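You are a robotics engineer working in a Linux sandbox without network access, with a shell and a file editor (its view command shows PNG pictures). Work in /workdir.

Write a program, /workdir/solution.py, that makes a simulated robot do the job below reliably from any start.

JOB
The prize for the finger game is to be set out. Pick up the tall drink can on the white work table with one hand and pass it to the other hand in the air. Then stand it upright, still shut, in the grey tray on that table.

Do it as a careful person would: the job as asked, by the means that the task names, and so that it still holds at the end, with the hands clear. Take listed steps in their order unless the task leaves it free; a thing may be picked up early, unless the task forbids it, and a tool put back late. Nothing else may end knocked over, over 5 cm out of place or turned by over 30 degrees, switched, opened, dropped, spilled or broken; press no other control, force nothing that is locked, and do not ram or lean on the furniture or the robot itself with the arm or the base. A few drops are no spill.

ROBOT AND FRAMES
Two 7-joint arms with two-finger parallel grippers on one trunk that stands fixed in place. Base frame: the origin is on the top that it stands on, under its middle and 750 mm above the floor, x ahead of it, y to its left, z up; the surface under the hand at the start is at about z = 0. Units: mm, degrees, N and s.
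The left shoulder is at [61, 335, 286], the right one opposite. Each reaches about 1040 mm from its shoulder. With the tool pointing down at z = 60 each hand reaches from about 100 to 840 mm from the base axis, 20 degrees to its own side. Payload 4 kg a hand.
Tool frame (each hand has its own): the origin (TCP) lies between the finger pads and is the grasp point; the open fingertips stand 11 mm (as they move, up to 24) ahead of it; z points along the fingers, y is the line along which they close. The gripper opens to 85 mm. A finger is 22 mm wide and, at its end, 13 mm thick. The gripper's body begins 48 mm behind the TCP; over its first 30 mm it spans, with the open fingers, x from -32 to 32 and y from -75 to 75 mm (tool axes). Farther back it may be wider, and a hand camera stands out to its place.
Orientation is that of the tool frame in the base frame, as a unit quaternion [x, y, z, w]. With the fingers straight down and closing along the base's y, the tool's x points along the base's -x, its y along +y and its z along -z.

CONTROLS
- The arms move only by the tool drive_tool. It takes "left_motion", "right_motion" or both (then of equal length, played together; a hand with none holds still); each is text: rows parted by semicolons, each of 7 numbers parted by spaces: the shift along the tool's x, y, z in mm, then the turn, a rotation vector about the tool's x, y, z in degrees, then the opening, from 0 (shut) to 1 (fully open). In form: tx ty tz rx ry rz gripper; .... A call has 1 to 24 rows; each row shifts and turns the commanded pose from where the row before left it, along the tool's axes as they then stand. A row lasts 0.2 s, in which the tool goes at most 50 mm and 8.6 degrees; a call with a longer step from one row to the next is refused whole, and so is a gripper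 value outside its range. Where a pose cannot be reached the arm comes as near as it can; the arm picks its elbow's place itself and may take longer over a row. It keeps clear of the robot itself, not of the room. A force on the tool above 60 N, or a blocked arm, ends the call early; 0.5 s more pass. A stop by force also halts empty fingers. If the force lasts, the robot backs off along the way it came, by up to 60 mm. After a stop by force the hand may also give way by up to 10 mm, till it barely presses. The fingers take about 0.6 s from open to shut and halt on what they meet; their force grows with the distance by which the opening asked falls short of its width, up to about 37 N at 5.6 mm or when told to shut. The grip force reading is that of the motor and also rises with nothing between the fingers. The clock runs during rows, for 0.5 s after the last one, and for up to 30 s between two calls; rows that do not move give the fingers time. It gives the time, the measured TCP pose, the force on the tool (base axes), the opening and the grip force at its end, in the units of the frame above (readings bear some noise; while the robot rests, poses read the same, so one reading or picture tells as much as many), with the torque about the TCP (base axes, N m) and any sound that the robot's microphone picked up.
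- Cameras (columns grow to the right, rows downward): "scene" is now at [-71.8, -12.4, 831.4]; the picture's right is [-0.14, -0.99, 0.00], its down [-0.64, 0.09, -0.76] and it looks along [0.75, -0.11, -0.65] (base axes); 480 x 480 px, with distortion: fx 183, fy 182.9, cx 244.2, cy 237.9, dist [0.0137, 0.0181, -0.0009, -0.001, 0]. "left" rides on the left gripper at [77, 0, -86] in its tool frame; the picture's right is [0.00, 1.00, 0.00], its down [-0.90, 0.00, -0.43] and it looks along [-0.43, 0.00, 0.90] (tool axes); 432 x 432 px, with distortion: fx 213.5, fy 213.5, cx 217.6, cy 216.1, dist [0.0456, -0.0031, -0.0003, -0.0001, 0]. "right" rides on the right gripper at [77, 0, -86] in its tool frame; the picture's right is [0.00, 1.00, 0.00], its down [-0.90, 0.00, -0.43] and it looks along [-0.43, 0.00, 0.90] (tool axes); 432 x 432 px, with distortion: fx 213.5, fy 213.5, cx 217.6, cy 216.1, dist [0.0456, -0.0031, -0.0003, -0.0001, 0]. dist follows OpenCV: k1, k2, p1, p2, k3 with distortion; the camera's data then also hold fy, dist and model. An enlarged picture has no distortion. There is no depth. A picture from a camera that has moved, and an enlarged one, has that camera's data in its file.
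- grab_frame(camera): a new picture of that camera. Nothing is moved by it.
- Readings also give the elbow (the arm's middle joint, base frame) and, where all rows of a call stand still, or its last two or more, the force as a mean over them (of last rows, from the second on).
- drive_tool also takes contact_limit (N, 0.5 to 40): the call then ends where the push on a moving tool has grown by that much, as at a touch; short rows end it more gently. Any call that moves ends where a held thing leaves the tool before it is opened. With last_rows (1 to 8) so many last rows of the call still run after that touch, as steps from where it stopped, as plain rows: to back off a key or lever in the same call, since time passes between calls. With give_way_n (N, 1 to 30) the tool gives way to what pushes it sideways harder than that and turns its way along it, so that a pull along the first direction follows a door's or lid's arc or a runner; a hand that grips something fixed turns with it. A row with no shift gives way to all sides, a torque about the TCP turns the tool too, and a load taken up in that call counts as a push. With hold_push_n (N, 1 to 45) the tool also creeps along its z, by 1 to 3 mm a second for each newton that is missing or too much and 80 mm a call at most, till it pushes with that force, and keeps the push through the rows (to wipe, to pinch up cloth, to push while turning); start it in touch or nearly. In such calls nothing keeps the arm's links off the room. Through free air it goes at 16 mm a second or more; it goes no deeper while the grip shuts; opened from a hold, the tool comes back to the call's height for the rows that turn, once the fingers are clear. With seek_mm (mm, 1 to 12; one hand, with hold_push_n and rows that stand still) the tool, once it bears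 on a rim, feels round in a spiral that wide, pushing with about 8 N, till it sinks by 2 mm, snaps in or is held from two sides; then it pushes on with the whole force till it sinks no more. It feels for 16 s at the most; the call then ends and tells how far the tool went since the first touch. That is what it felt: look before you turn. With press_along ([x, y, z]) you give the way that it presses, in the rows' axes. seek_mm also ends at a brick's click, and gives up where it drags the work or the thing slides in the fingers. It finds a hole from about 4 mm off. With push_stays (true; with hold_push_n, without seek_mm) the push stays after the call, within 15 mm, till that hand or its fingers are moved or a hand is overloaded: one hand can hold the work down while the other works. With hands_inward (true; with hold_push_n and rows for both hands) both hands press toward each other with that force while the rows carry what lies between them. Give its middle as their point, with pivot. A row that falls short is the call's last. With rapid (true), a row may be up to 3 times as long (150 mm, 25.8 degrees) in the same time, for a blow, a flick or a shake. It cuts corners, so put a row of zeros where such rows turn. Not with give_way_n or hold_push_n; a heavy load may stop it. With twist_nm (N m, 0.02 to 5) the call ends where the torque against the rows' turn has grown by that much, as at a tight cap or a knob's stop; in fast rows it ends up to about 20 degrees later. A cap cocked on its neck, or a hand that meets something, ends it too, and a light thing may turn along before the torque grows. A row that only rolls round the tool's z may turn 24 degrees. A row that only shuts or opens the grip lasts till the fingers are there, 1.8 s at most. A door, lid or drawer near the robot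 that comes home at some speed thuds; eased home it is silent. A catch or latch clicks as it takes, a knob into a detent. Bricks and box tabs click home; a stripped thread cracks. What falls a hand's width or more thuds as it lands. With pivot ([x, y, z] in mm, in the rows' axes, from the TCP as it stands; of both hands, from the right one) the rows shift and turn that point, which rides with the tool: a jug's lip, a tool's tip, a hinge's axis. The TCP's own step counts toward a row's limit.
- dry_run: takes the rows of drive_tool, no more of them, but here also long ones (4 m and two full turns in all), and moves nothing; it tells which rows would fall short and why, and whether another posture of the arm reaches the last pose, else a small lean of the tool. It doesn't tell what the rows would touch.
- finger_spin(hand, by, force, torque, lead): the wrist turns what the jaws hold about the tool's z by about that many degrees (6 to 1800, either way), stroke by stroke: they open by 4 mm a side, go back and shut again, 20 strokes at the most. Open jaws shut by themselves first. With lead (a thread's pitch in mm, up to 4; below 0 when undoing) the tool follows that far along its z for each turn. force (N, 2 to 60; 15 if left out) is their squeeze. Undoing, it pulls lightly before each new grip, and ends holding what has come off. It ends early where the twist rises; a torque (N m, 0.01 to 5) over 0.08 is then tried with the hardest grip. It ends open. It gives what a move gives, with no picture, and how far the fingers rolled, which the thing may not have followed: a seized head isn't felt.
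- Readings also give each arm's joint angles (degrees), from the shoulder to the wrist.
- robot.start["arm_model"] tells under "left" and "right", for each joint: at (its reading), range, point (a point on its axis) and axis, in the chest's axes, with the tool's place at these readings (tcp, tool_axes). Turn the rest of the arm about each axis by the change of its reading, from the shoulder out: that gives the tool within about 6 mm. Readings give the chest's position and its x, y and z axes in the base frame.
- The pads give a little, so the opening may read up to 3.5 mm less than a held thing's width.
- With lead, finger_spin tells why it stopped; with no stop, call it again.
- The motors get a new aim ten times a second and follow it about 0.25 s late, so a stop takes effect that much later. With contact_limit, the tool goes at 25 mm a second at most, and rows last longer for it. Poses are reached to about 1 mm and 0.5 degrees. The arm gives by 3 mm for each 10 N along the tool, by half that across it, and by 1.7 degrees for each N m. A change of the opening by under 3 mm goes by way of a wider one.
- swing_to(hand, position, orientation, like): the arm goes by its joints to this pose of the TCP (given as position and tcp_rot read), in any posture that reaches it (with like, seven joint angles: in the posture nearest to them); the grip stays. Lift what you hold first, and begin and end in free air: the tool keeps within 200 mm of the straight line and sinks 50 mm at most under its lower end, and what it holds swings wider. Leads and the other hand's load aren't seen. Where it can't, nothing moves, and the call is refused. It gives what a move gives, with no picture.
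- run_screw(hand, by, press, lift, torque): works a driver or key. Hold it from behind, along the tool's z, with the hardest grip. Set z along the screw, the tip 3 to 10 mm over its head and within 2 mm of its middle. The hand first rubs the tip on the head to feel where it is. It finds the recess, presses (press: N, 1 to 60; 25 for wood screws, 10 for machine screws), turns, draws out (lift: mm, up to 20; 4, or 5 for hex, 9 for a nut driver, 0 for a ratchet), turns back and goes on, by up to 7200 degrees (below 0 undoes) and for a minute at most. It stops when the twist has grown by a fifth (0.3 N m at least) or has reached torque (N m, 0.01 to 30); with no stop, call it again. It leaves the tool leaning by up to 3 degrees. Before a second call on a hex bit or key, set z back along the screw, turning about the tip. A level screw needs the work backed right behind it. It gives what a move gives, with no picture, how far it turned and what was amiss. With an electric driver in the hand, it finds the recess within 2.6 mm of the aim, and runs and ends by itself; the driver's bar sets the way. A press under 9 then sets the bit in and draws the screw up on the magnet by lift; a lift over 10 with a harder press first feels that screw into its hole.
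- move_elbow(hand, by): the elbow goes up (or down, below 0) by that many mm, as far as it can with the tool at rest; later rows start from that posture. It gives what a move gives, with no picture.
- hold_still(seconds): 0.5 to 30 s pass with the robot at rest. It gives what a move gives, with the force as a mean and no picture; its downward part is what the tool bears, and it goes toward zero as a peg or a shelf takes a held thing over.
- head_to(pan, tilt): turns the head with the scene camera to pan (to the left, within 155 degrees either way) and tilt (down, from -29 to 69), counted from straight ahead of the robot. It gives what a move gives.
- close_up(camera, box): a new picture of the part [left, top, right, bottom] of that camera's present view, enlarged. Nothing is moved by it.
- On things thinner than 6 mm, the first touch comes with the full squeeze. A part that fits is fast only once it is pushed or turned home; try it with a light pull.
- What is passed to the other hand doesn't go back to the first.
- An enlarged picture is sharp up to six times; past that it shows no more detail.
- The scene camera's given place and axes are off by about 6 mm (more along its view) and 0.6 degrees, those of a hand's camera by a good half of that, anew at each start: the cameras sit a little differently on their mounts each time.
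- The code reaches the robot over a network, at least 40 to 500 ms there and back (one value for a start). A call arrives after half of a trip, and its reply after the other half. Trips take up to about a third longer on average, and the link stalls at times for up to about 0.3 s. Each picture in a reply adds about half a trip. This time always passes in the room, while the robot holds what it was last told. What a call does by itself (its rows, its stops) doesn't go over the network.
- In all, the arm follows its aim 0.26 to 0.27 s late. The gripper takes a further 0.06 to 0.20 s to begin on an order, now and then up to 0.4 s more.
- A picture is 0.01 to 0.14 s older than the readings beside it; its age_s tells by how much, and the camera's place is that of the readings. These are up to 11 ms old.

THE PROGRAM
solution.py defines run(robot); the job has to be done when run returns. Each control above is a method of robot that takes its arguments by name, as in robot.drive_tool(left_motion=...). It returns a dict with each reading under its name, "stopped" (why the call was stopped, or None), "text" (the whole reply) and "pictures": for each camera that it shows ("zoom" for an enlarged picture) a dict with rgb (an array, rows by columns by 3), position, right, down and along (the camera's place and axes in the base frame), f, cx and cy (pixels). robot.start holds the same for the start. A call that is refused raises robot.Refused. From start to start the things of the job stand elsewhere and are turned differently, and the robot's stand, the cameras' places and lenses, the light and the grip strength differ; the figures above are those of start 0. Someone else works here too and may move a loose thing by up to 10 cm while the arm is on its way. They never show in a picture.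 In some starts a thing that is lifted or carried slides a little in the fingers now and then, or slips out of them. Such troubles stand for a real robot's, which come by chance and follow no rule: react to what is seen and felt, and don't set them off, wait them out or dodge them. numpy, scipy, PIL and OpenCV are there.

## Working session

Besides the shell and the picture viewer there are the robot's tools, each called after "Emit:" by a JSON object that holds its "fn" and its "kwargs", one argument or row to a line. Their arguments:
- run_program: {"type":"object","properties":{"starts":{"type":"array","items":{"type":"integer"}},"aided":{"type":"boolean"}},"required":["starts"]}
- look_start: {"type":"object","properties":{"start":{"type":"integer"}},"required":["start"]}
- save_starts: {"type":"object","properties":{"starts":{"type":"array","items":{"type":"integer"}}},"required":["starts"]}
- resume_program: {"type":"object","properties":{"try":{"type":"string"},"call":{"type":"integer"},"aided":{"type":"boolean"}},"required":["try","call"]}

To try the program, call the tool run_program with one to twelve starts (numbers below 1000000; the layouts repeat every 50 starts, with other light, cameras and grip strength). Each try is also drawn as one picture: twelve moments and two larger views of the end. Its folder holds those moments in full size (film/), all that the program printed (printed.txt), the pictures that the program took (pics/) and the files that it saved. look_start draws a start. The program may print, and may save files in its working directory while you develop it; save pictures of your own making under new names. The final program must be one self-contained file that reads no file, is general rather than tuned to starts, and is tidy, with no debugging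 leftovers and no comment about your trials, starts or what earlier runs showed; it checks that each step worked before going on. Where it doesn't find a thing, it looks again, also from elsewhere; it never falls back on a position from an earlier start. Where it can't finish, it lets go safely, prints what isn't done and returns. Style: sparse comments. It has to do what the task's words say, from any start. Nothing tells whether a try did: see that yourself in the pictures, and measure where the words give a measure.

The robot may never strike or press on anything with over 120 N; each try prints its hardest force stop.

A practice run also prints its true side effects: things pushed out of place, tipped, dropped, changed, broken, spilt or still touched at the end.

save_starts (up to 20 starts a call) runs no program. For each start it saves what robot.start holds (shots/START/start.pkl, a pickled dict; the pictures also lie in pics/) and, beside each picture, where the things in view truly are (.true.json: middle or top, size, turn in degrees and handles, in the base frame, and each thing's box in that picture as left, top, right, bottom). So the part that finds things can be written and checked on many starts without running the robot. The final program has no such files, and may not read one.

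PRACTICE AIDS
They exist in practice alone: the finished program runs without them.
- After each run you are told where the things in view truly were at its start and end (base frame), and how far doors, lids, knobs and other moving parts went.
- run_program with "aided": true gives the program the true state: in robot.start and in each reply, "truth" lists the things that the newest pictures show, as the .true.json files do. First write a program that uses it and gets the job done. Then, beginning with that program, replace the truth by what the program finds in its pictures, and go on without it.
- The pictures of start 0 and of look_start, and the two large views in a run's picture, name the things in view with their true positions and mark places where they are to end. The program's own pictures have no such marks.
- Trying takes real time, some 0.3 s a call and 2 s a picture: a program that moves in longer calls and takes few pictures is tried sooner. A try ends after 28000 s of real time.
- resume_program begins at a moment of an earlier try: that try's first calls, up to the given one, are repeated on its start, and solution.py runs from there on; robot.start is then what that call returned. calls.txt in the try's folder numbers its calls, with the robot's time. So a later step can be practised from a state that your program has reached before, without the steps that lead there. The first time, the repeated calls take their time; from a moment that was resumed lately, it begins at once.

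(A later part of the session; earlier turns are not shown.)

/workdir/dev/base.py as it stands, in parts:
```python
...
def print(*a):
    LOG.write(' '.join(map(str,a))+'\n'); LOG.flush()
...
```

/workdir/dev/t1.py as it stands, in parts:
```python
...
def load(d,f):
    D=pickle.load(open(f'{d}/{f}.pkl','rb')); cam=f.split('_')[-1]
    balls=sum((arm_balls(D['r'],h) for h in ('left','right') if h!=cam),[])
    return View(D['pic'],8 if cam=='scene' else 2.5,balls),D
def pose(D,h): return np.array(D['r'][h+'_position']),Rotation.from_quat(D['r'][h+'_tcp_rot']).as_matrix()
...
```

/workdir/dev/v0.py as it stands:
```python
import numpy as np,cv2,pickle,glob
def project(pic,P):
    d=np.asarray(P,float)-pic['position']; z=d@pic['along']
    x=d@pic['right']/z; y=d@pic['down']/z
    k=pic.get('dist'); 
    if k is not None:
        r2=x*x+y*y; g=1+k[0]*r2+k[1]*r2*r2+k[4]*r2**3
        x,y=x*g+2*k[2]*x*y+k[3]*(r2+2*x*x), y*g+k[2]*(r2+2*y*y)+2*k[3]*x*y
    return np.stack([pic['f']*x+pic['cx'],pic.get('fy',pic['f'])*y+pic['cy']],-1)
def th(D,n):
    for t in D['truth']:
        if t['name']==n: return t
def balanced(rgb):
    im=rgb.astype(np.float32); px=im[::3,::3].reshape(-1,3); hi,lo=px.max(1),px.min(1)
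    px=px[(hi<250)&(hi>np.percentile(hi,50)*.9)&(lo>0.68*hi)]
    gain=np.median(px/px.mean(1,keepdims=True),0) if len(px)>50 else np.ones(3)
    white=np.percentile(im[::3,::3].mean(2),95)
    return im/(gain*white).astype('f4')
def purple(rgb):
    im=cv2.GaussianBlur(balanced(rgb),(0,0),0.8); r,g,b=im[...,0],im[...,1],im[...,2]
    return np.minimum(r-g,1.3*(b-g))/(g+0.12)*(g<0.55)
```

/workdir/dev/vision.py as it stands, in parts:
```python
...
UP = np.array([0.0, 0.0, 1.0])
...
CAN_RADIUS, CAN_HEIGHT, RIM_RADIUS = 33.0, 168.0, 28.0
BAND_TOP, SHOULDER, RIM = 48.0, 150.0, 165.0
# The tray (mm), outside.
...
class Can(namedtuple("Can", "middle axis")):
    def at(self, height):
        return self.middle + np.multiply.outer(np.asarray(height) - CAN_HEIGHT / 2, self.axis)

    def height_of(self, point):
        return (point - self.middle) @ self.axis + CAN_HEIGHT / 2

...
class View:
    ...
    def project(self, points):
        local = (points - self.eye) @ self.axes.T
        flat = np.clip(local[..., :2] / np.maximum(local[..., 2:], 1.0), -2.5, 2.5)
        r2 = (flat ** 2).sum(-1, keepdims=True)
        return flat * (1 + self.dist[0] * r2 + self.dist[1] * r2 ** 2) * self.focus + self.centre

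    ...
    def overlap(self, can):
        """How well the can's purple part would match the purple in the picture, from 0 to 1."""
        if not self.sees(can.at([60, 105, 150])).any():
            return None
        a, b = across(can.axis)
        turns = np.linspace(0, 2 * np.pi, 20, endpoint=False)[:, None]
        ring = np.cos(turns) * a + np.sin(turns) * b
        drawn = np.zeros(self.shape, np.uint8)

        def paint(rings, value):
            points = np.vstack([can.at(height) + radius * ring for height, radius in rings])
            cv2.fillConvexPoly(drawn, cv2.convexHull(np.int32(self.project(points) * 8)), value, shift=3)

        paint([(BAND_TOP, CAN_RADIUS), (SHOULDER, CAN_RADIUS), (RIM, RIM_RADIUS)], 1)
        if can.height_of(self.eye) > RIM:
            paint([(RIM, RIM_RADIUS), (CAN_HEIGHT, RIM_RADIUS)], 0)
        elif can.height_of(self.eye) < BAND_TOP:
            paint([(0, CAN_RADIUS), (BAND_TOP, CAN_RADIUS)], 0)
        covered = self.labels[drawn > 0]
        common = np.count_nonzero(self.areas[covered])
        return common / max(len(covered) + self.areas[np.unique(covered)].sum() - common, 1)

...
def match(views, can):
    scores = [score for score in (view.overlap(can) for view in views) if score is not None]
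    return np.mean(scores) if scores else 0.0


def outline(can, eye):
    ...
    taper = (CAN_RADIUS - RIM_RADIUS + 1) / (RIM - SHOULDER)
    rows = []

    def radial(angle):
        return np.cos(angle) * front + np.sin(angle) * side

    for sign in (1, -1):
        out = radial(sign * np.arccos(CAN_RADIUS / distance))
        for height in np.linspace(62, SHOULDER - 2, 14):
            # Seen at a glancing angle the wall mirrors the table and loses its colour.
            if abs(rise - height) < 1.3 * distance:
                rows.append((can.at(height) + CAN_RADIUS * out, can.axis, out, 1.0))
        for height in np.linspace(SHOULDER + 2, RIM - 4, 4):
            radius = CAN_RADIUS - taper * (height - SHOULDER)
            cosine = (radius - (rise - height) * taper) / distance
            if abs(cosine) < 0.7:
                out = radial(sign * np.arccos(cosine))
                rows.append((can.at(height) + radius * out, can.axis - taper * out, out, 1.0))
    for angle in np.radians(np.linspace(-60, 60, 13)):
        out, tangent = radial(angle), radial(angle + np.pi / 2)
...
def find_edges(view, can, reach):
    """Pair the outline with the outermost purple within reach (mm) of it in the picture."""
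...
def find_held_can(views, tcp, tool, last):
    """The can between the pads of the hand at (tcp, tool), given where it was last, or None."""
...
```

View /tmp/m.png

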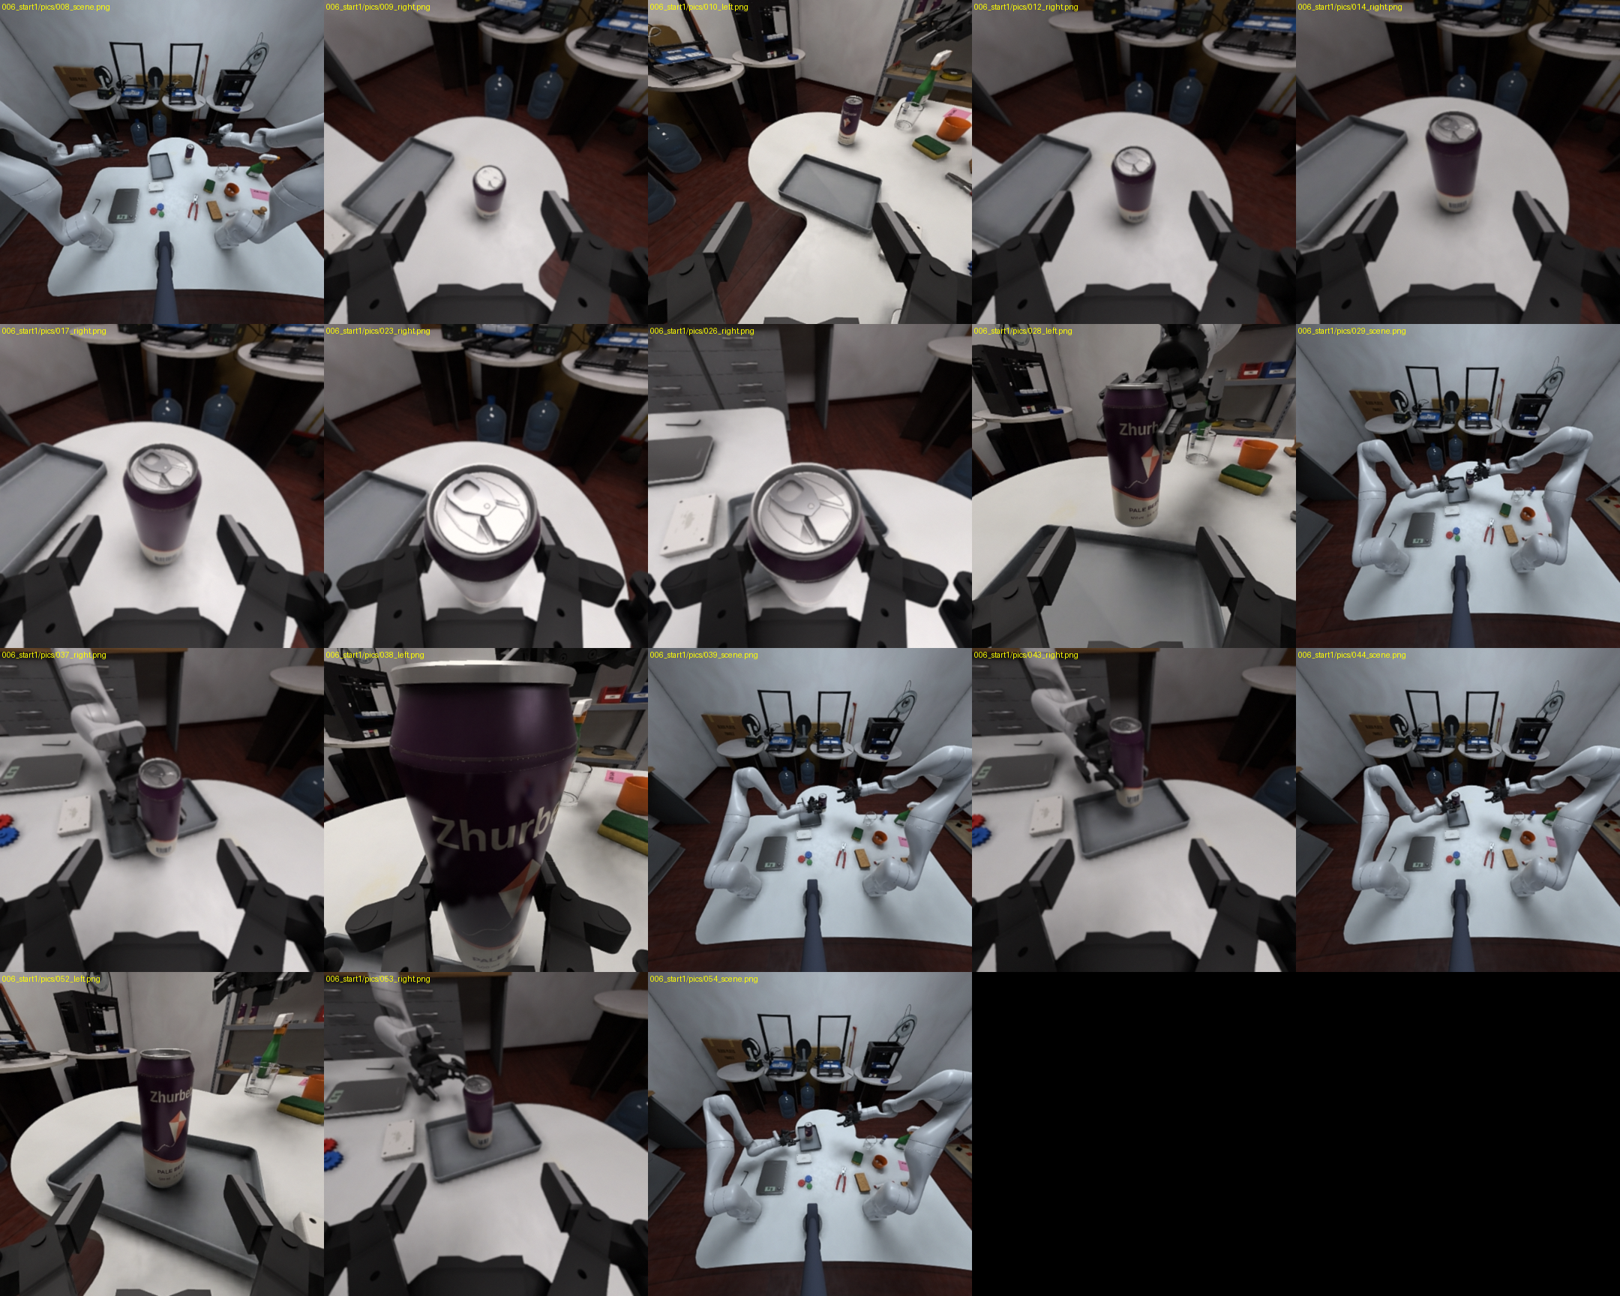

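```bash
cd /workdir/dev; cat > t2.py <<'E'
from t1 import *
for d in sorted(glob.glob('../runs/006_*'))+['../runs/004_start0']:
    o=[d[8:]]
    for hand,fs in (('right',['g_right']),('right',['h_right','i_left']),('right',['i_left']),('left',['l_right','l_left']),('left',['l_right']),('left',['l_left']),('left',['m_right'])):
        try: V=[load(d,f) for f in fs]
        except FileNotFoundError: continue
        D=V[-1][1]; T=th(D,'beer can'); 
        if T is None: continue
        c=np.array(T['centre']); p,R=pose(D,hand)
        last=Can(p-UP*((123 if hand=='right' else 63)-84),UP)
        t0=time.time(); can=find_held_can([v for v,_ in V],p,R,last)
        o+=['|',fs[0][0]+fs[0][2]+str(len(fs)),None if can is None else f"{np.round(can.middle-c).astype(int)} t{can.tilt:.0f}/{T['tilt']}"]
    print(*o)
print(T)
E
python t2.py
```

```text
006_start1 | gr1 [ 0 -1  0] t1/0 | hr2 [ 1 -3 -1] t3/0 | il1 [ 1 -1 -1] t3/0 | lr2 [-1  2  0] t3/1 | lr1 [-4 10 -4] t1/1 | ll1 [ 1 -2  1] t5/1 | mr1 [-3  6  3] t0/1
006_start14 | gr1 [1 1 5] t1/0 | hr2 [ 1 -2  4] t4/0 | il1 [ 1 -4  3] t4/0 | lr2 [ 1 -1  4] t1/1 | lr1 [-1  4  8] t1/1 | ll1 [ 2 -5  1] t1/1 | mr1 [ 0  1 10] t1/1
006_start16 | gr1 [ 0  1 -1] t1/1 | hr2 [ 0 -3  1] t3/0 | il1 [ 1 -4  2] t3/0 | lr2 [ 1 -2  1] t1/0 | lr1 [-3  9 -2] t2/0 | ll1 [ 3 -7  1] t1/0 | mr1 [-4  6  3] t2/0
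006_start18 | gr1 [ 4  3 -7] t1/0 | hr2 [ 0 -3  1] t3/0 | il1 [ 0 -5  3] t3/0 | lr2 [ 0 -1  0] t2/1 | lr1 [-3  9 -7] t1/1 | ll1 [ 1 -3  0] t2/1 | mr1 [-1  2 -1] t1/3
006_start2 | gr1 None
006_start20 | gr1 [0 0 8] t3/1 | hr2 [ 0 -5  5] t2/1 | il1 [ 0 -3  5] t3/1 | lr2 [-1  3  5] t1/0 | lr1 [-2  6  5] t3/0 | ll1 [0 2 6] t1/0 | mr1 [-3  4  5] t1/0
006_start23 | gr1 [ 0  0 -7] t5/0 | hr2 [1 0 6] t2/0 | il1 [ 0 -3  7] t3/0 | lr2 [ 0 -1  6] t1/1 | lr1 [-2  7 -3] t1/1 | ll1 [ 2 -4  6] t2/1 | mr1 [ 2 -3  1] t0/1
006_start24 | gr1 [-2 -1 -9] t5/0 | hr2 [ 1 -5  3] t4/1 | il1 [ 0 -9  3] t4/1 | lr2 [ 0 -1  1] t1/1 | lr1 [-3  9 -4] t2/1 | ll1 [ 2 -5  2] t2/1 | mr1 [ 0  0 -3] t1/1
006_start3 | gr1 [ 0  0 -8] t3/0 | hr2 [ 0 -2  5] t3/0 | il1 [ 0 -3  6] t3/0 | lr2 [-2  5  2] t1/0 | lr1 [-4 11 -9] t1/0 | ll1 [0 0 4] t3/0 | mr1 [-2  3 -3] t1/0
006_start7 | gr1 [2 1 0] t0/0 | hr2 [ 1 -2  1] t3/0 | il1 [ 0 -4  2] t3/0 | lr2 [ 1 -4  1] t3/0 | lr1 [-3  8  0] t1/0 | ll1 [  4 -11  -1] t9/0 | mr1 [0 2 4] t0/1
004_start0 | gr1 [ 0  0 -6] t3/0 | hr2 [ 1 -3 -2] t3/0 | il1 [ 1 -6 -2] t3/0 | lr2 [-1  2 -2] t0/0 | lr1 [-2  7 -6] t1/0 | ll1 [ 2 -6  0] t5/0
{'name': 'beer can', 'centre': [560.0, -60.0, 142.0], 'size': [66.0, 64.0, 168.0], 'yaw': -158.0, 'tilt': 0, 'foot_top_z': [57.0, 226.0]}
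```

```bash
cd /workdir/dev; cat > t3.py <<'E'
from t1 import *
import collections
for f in ['a_left','a_right','b_right','c_right','d_right','g_right','i_left','l_right','l_left','m_right','n_left','n_right']:
    acc=collections.defaultdict(list)
    for d in sorted(glob.glob('../runs/006_*'))+['../runs/004_start0']:
        try: v,D=load(d,f)
        except FileNotFoundError: continue
        T=th(D,'beer can')
        if T is None or T['tilt']>1: continue
        can=Can(np.array(T['centre'],float),UP)
        pts,nrm,edges,scale,spread=find_edges(v,can,10)
        off=((edges-v.project(pts))*nrm).sum(1)/scale
        h=can.height_of(pts)
        for o,hh,sp in zip(off,h,spread):
            k='band' if sp>2 else 'rim' if hh>164 else 'sh2' if hh>157 else 'sh1' if hh>150 else 'hi' if hh>120 else 'mid' if hh>90 else 'lo'
            acc[k].append(o)
    print(f.ljust(8),*[f"{k} {np.mean(acc[k]):5.1f} (n{len(acc[k]):3d})" if acc[k] else f'{k}     -      ' for k in ('lo','mid','hi','sh1','sh2','rim','band')])
E
python t3.py
```

```text
a_left   lo  -3.1 (n 98) mid  -1.7 (n 75) hi  -1.5 (n105) sh1   0.8 (n 39) sh2   1.2 (n 28) rim   2.9 (n141) band -10.7 (n 77)
a_right  lo  -4.1 (n 63) mid  -3.8 (n 49) hi  -2.4 (n 69) sh1   0.8 (n 24) sh2   2.8 (n 10) rim   2.4 (n138) band -13.9 (n 39)
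b_right  lo     -       mid     -       hi  -2.7 (n  4) sh1   0.4 (n  7) sh2     -       rim   2.0 (n142) band     -      
c_right  lo  -4.7 (n  5) mid  -4.4 (n 78) hi  -3.2 (n110) sh1   0.2 (n 32) sh2   1.0 (n 14) rim   1.7 (n143) band     -      
d_right  lo     -       mid     -       hi  -2.9 (n 64) sh1  -0.0 (n 29) sh2   0.7 (n 10) rim   1.9 (n142) band     -      
g_right  lo     -       mid     -       hi     -       sh1  -1.5 (n 14) sh2  -3.4 (n  4) rim   2.2 (n130) band     -      
i_left   lo  -2.6 (n 99) mid  -2.3 (n 64) hi  -1.4 (n 84) sh1   0.7 (n 40) sh2   0.5 (n 40) rim   1.0 (n130) band  -9.5 (n 77)
l_right  lo  -4.5 (n 17) mid  -4.1 (n 68) hi  -3.2 (n 99) sh1  -1.3 (n 34) sh2   0.1 (n 11) rim   2.4 (n130) band     -      
l_left   lo  -2.2 (n 88) mid  -4.0 (n 79) hi  -1.5 (n 99) sh1  -0.0 (n 40) sh2  -0.1 (n 40) rim  -2.3 (n 75) band     -      
m_right  lo  -2.4 (n 69) mid  -1.5 (n 56) hi  -1.2 (n 78) sh1  -0.2 (n 32) sh2   0.5 (n 24) rim   2.4 (n101) band -12.6 (n 38)
n_left   lo  -2.7 (n 99) mid  -3.1 (n 80) hi  -2.6 (n 95) sh1  -1.0 (n 40) sh2  -0.6 (n 38) rim   1.3 (n124) band  -9.2 (n 79)
n_right  lo  -2.9 (n 80) mid  -3.1 (n 63) hi  -3.1 (n 86) sh1  -1.0 (n 33) sh2   0.1 (n 18) rim   1.7 (n113) band -12.3 (n 65)
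```

```bash
cd /workdir/dev; python - <<'E'
s=open('vision.py').read()
s=s.replace("BAND_TOP, SHOULDER, RIM = 48.0, 150.0, 165.0","BAND_TOP, SHOULDER, RIM = 57.0, 150.0, 166.5\nPALE_EDGE = 2.5")
s=s.replace("rows.append((can.at(height) + CAN_RADIUS * out, can.axis, out, 1.0))","rows.append((can.at(height) + (CAN_RADIUS - PALE_EDGE) * out, can.axis, out, 1.0))")
s=s.replace("np.linspace(62, SHOULDER - 2, 14)","np.linspace(BAND_TOP + 10, SHOULDER - 4, 14)")
s=s.replace("paint([(BAND_TOP, CAN_RADIUS), (SHOULDER, CAN_RADIUS), (RIM, RIM_RADIUS)], 1)","paint([(BAND_TOP, CAN_RADIUS - PALE_EDGE), (SHOULDER, CAN_RADIUS - 1), (RIM, RIM_RADIUS)], 1)")
open('vision.py','w').write(s)
E
python t3.py; python t2.py; python t1.py | grep -v tray
```

```text
a_left   lo  -0.3 (n 79) mid   0.7 (n 96) hi   0.6 (n109) sh1   0.8 (n 38) sh2   1.3 (n 24) rim   1.5 (n140) band  -5.6 (n 99)
a_right  lo  -1.4 (n 51) mid  -1.5 (n 63) hi  -0.2 (n 71) sh1   1.0 (n 23) sh2   1.9 (n 10) rim   1.4 (n138) band  -8.4 (n 63)
b_right  lo     -       mid     -       hi     -       sh1  -0.5 (n 11) sh2   2.5 (n  1) rim   1.3 (n142) band     -      
c_right  lo     -       mid  -2.1 (n 96) hi  -0.7 (n110) sh1  -0.2 (n 36) sh2   0.6 (n 13) rim   0.8 (n141) band     -      
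d_right  lo     -       mid     -       hi  -0.5 (n 62) sh1  -0.2 (n 32) sh2   0.6 (n 12) rim   1.1 (n142) band     -      
g_right  lo     -       mid     -       hi     -       sh1  -1.8 (n 18) sh2  -2.5 (n  7) rim   2.0 (n128) band     -      
i_left   lo   0.0 (n 80) mid  -1.0 (n 93) hi   0.4 (n 89) sh1   0.5 (n 40) sh2   0.2 (n 38) rim  -0.7 (n128) band  -3.6 (n 90)
l_right  lo  -2.5 (n 13) mid  -1.9 (n 90) hi  -0.8 (n100) sh1  -1.3 (n 35) sh2  -0.3 (n 11) rim   1.5 (n129) band     -      
l_left   lo   0.8 (n 79) mid  -1.2 (n100) hi   1.0 (n100) sh1  -0.1 (n 40) sh2  -0.5 (n 39) rim  -3.8 (n 53) band  -8.7 (n 18)
m_right  lo  -0.3 (n 61) mid   0.7 (n 71) hi   1.3 (n 78) sh1  -0.4 (n 32) sh2   0.1 (n 22) rim   0.8 (n 99) band  -7.7 (n 72)
n_left   lo  -0.1 (n 80) mid  -0.6 (n 99) hi  -0.2 (n 97) sh1  -1.1 (n 40) sh2  -0.9 (n 36) rim  -0.4 (n122) band  -3.5 (n 90)
n_right  lo  -0.8 (n 67) mid  -0.9 (n 81) hi  -0.8 (n 87) sh1  -1.1 (n 32) sh2   0.7 (n 14) rim   0.4 (n113) band  -6.6 (n 81)
006_start1 | gr1 [ 0 -1 -1] t0/0 | hr2 [ 0  0 -4] t1/0 | il1 [ 1  3 -4] t1/0 | lr2 [-3  7 -3] t1/1 | lr1 [-3  8 -7] t2/1 | ll1 [-2  6 -4] t2/1 | mr1 [-2  5  0] t1/1
006_start14 | gr1 [4 2 6] t1/0 | hr2 [1 1 2] t2/0 | il1 [0 0 0] t1/0 | lr2 [0 1 1] t1/1 | lr1 [0 2 7] t1/1 | ll1 [ 1 -1 -2] t1/1 | mr1 [1 0 8] t1/1
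006_start16 | gr1 [ 0  1 -2] t1/1 | hr2 [ 0  0 -2] t1/0 | il1 [ 0  1 -1] t1/0 | lr2 [ 0  1 -1] t1/0 | lr1 [-3  7  0] t3/0 | ll1 [ 2 -3 -2] t1/0 | mr1 [-5  9  1] t3/0
006_start18 | gr1 [  0   0 -11] t3/0 | hr2 [ 0  0 -1] t1/0 | il1 [ 0 -1  0] t2/0 | lr2 [-2  3 -5] t1/1 | lr1 [-3  7 -7] t2/1 | ll1 [-1  2 -6] t1/1 | mr1 [-1  2 -4] t1/3
006_start2 | gr1 None
006_start20 | gr1 [0 1 6] t3/1 | hr2 [ 0 -2  2] t1/1 | il1 [0 1 2] t1/1 | lr2 [-2  5  0] t1/0 | lr1 [-1  4  4] t3/0 | ll1 [-1  5 -2] t1/0 | mr1 [-2  4  1] t0/0
006_start23 | gr1 [ 3  3 -5] t2/0 | hr2 [1 3 2] t1/0 | il1 [0 1 4] t1/0 | lr2 [ 0  1 -2] t2/1 | lr1 [-1  5 -4] t1/1 | ll1 [ 0  0 -2] t2/1 | mr1 [ 1 -2 -2] t1/1
006_start24 | gr1 [ -3  -2 -10] t6/0 | hr2 [ 0 -1 -1] t2/1 | il1 [ 0 -5  0] t2/1 | lr2 [-1  1 -2] t2/1 | lr1 [-2  6 -4] t2/1 | ll1 [ 0 -1 -1] t2/1 | mr1 [ 0 -1 -7] t2/1
006_start3 | gr1 [ 4  1 -8] t1/0 | hr2 [0 2 1] t1/0 | il1 [0 1 3] t1/0 | lr2 [-3  7 -4] t1/0 | lr1 [-3  8 -8] t1/0 | ll1 [-2  5  0] t2/0 | mr1 [-1  1 -5] t1/0
006_start7 | gr1 [ 1  1 -1] t0/0 | hr2 [ 0  1 -1] t1/0 | il1 [ 0  0 -1] t1/0 | lr2 [-1  2 -4] t1/0 | lr1 [-2  7 -1] t2/0 | ll1 [ 0 -1 -8] t1/0 | mr1 [ 0  1 -1] t2/1
004_start0 | gr1 [ -1  -1 -10] t4/0 | hr2 [ 1  0 -5] t1/0 | il1 [ 0 -2 -5] t1/0 | lr2 [-1  3 -4] t2/0 | lr1 [-1  4 -3] t1/0 | ll1 [-1  2 -6] t4/0
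{'name': 'beer can', 'centre': [560.0, -60.0, 142.0], 'size': [66.0, 64.0, 168.0], 'yaw': -158.0, 'tilt': 0, 'foot_top_z': [57.0, 226.0]}
006_start1 all (array([-4.2,  4.2,  0.8]), 0) all (array([ 15.3,   7.9, -43.9]), 86) b [-3.   2.7] 0.29 0.83 c [-1.9  3.2] 0.8 0.92 d [-2.7  1.9] 0.49 0.84 1.7
006_start14 all (array([ 3.9, -0.2,  1.2]), 0) all (array([-19.4,   0.4,   1. ]), 0) b [4.6 1.1] 0.36 0.86 c [5.7 1.1] 0.87 0.91 d [4.2 0.2] 0.56 0.83 1.5
006_start16 all (array([-1.3,  1.5,  1.6]), 0) all (array([13.4, -3.7,  1. ]), 0) b [-2.9  3.1] 0.29 0.77 c [-3.5  3.1] 0.67 0.83 d [-3.6  2.3] 0.51 0.68 1.5
006_start18 all (array([-1.8,  2.1,  1.1]), 0) all (array([4.9, 3.4, 1. ]), 0) b [-1.1  1. ] 0.29 0.77 c [-1.2  0.1] 0.67 0.81 d [-0.3  0.5] 0.49 0.74 1.0
006_start2 all (array([1.3, 0.7, 1.2]), 0) all (array([13.6,  8.1,  1. ]), 0) b [3.1 2. ] 0.29 0.81 c [4.3 3.3] 0.82 0.9 d [3.9 2.3] 0.51 0.84 0.9
006_start20 all (array([-0.5,  4.1,  1.6]), 0) all (array([10.3,  3.8,  1. ]), 0) b [-2.   2.2] 0.29 0.78 c [-3.3  1.3] 0.76 0.78 d [-3.3 -0.3] 0.53 0.72 1.0
006_start23 all (array([ 3.6, -2.9,  1.4]), 0) all (array([14.4,  0.1,  1. ]), 0) b [2.6 1.8] 0.33 0.77 c [3.5 2.7] 0.76 0.84 d [3.9 3.5] 0.51 0.78 1.5
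006_start24 all (array([-0.9,  1.7,  1.2]), 0) all (array([3. , 6.4, 1. ]), 0) b [-2.  -0.2] 0.29 0.77 c [-0.7  0.2] 0.69 0.83 d [-0.1  0.6] 0.4 0.77 1.0
006_start3 all (array([-1.3,  3.2,  1.3]), 0) all (array([ 0.1, -3.6,  1. ]), 0) b [-2.5  2.7] 0.29 0.75 c [-0.8  2.8] 0.73 0.82 d [-0.5  3.4] 0.4 0.76 1.3
006_start7 all (array([1.6, 2.2, 0.8]), 0) all (array([-9.5, 10. ,  1. ]), 0) b [2.3 1.8] 0.31 0.78 c [2.2 1.2] 0.8 0.86 d [1.3 0.8] 0.51 0.75 1.2
004_start0 all (array([-0.5,  1.4,  0.3]), 0) all (array([-11.6,   6.5,   1. ]), 0) b [-0.5 -1.6] 0.27 0.58 c [2.2 0. ] 0.53 0.75 d [1.1 0.3] 0.36 0.49 3.4
```

```bash
cd /workdir; python - <<'E'
import re,glob,collections,numpy as np
acc=collections.defaultdict(list)
for f in glob.glob('runs/00[67]_*/log.txt'):
    for blk in re.split(r'\n(?=\[)',open(f).read()):
        tag=re.match(r'\[(.*?)\]',blk).group(1); e=re.search(r'err \[(.*?)\] (\S+)',blk)
        if e: acc[tag].append([float(v) for v in e.group(1).split()]+[float(e.group(2))])
np.set_printoptions(precision=1,suppress=True)
for k,v in acc.items(): v=np.array(v); print(k.ljust(14),len(v),v.mean(0),v.std(0),np.abs(v).max(0))
E
grep -A6 "left down" runs/007_start1/log.txt runs/007_start74/log.txt | cut -c1-330; cat runs/007_start1/printed.txt; cat tools_list.py | head -30; python - <<'E'
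import pickle
s=pickle.load(open('/workdir/shots/0/start.pkl','rb')); print(s.keys()); print(s['arm_model']['left']['range'],s['arm_model']['right']['range']); print(s['pictures']['scene'].keys())
E
```

```text
right up       22 [-0.4  0.2  0.3  0.2] [1.  1.  0.8 0.1] [3.9 3.9 1.7 0.2]
left up        42 [0.1 0.1 0.6 0.2] [0.8 0.9 0.8 0.1] [2.3 2.4 2.5 0.4]
right pre0     22 [-0.1  0.1  0.1  0.4] [1.  1.4 1.  0.2] [1.7 2.9 2.8 0.7]
right pre      22 [ 0.1 -0.4 -0.1  0.3] [1.2 1.4 0.9 0.1] [2.9 3.5 2.2 0.4]
right near     22 [-0.1  0.4 -0.4  0.2] [1.1 1.3 1.  0.1] [2.8 3.3 1.8 0.5]
right in       22 [-0.  -0.2  0.5  0.2] [1.  0.9 1.1 0.1] [2.  2.  2.7 0.4]
right lift     22 [ 0.2  0.3 -0.1  0.3] [1.1 0.8 1.5 0.1] [3.1 1.8 5.9 0.7]
right carry    20 [ 0.1 -0.2  0.2  0.3] [0.9 1.1 0.8 0.2] [1.8 1.9 2.  0.7]
left pre       20 [-0.1  0.1 -0.1  0.3] [1.2 1.2 1.  0.1] [2.4 2.6 2.3 0.6]
left in        20 [ 0.4 -0.2  0.9  0.2] [0.9 1.  1.3 0.1] [2.1 2.5 3.8 0.4]
right back     20 [ 0.  -0.7 -0.3  0.3] [0.9 0.7 0.8 0.1] [2.2 2.3 1.8 0.6]
left carry     19 [0.2 0.4 0.1 0.3] [1.  1.  1.  0.1] [2.1 3.  1.8 0.6]
left carry2    19 [ 0.  -0.5 -0.2  0.3] [0.5 0.6 0.5 0.1] [1.  1.7 1.1 0.5]
left down      19 [-0.  -0.4 20.8  0.3] [ 1.1  0.5 10.9  0.1] [ 2.3  1.6 45.5  0.6]
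left back      19 [-0.2  0.2  0.1  0.3] [0.7 1.  0.6 0.1] [1.9 2.3 1.7 0.5]
runs/007_start1/log.txt:[left down] t=80.2 stop=stopped in row 13 (left hand): the force on the tool changed by as much as was asked; the commanded pose now lies on the row's line, as far along as the tool got pics=[]
runs/007_start1/log.txt-    left [587.8, 27.0, 71.8] F [-0.2, -0.6, -3.5] T [0.0, 0.02, 0.01] op 64.5 gf 12.7 q [-5.7, 71.9, -14.9, 113.2, 57.5, -71.9, 11.5]
runs/007_start1/log.txt-    right [559.2, -188.6, 224.0] F [0.6, 0.5, -1.0] T [0.02, 0.02, -0.02] op 85.5 gf 0.0 q [-25.5, 42.2, -13.3, 100.6, 116.3, -67.4, -42.6]
runs/007_start1/log.txt-    can [587.0, 29.0, 88.0] 0 tray [588.0, 27.0, 3.0] 10.0 {}
runs/007_start1/log.txt-    TEXT stopped in row 13 (left hand): the force on the tool changed by as much as was asked; the commanded pose now lies on the row's line, as far along as the tool got
runs/007_start1/log.txt-    err [-0.2  0.  15.8] 0.4
runs/007_start1/log.txt-[hold] t=81.6 stop=None pics=[]
--
runs/007_start74/log.txt:[left down] t=78.2 stop=stopped in row 14 (left hand): the force on the tool changed by as much as was asked; the commanded pose now lies on the row's line, as far along as the tool got pics=[]
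runs/007_start74/log.txt-    left [511.3, 160.3, 65.9] F [0.1, 0.0, -5.4] T [-0.01, -0.01, -0.05] op 65.0 gf 8.5 q [-22.6, 73.0, -5.5, 123.5, 77.4, -79.9, 17.3]
runs/007_start74/log.txt-    right [560.4, -188.0, 223.2] F [0.3, -0.3, -1.0] T [0.0, -0.01, 0.0] op 84.6 gf 0.0 q [-50.6, 59.1, -60.3, 99.3, -25.3, 42.7, 108.5]
runs/007_start74/log.txt-    can [512.0, 160.0, 88.0] 0 tray [510.0, 161.0, 3.0] -90.0 {}
runs/007_start74/log.txt-    TEXT stopped in row 14 (left hand): the force on the tool changed by as much as was asked; the commanded pose now lies on the row's line, as far along as the tool got
runs/007_start74/log.txt-    err [ 1.3 -0.7  9.9] 0.1
runs/007_start74/log.txt-[hold] t=79.4 stop=None pics=[]
import json,pickle,glob,sys
import numpy as np
for i in range(50):
    try: s=pickle.load(open(f'shots/{i}/start.pkl','rb'))
    except: continue
    T={}
    for c in ('scene','left','right'):
        for t in json.load(open(f'shots/{i}/pics/000_{c}.true.json'))['things']:
            T[(t['name'],tuple(t.get('centre',t.get('top'))))]=t
    can=[t for t in T.values() if 'can' in t['name'].split()]
    tr=[t for t in T.values() if 'tray' in t['name']]
    print(i,[(t['name'],t['centre'],t['size']) for t in can],[(t['name'],t.get('top'),t['size'],t['yaw']) for t in tr], s['left_position'],s['right_position'],s['head pan, tilt'], s['chest position'][2])
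    print('     ',sorted(set(t['name'] for t in T.values())))
dict_keys(['stopped', 'text', 'time', 'left_position', 'left_tcp_rot', 'left_wrist_force', 'left_wrist_torque', 'left_opening', 'left_gripper_force', 'left_joint angles', 'left_elbow', 'right_position', 'right_tcp_rot', 'right_wrist_force', 'right_wrist_torque', 'right_opening', 'right_gripper_force', 'right_joint angles', 'right_elbow', 'chest position', 'chest axes', 'head pan, tilt', 'pictures', 'arm_model'])
[[-175.0, 175.0], [-126.0, 126.0], [-175.0, 175.0], [2.0, 145.0], [-175.0, 175.0], [-117.0, 117.0], [-175.0, 175.0]] [[-175.0, 175.0], [-126.0, 126.0], [-175.0, 175.0], [2.0, 145.0], [-175.0, 175.0], [-117.0, 117.0], [-175.0, 175.0]]
dict_keys(['position', 'right', 'down', 'along', 'f', 'cx', 'cy', 'fy', 'dist', 'model', 'age_s', 'rgb'])
```

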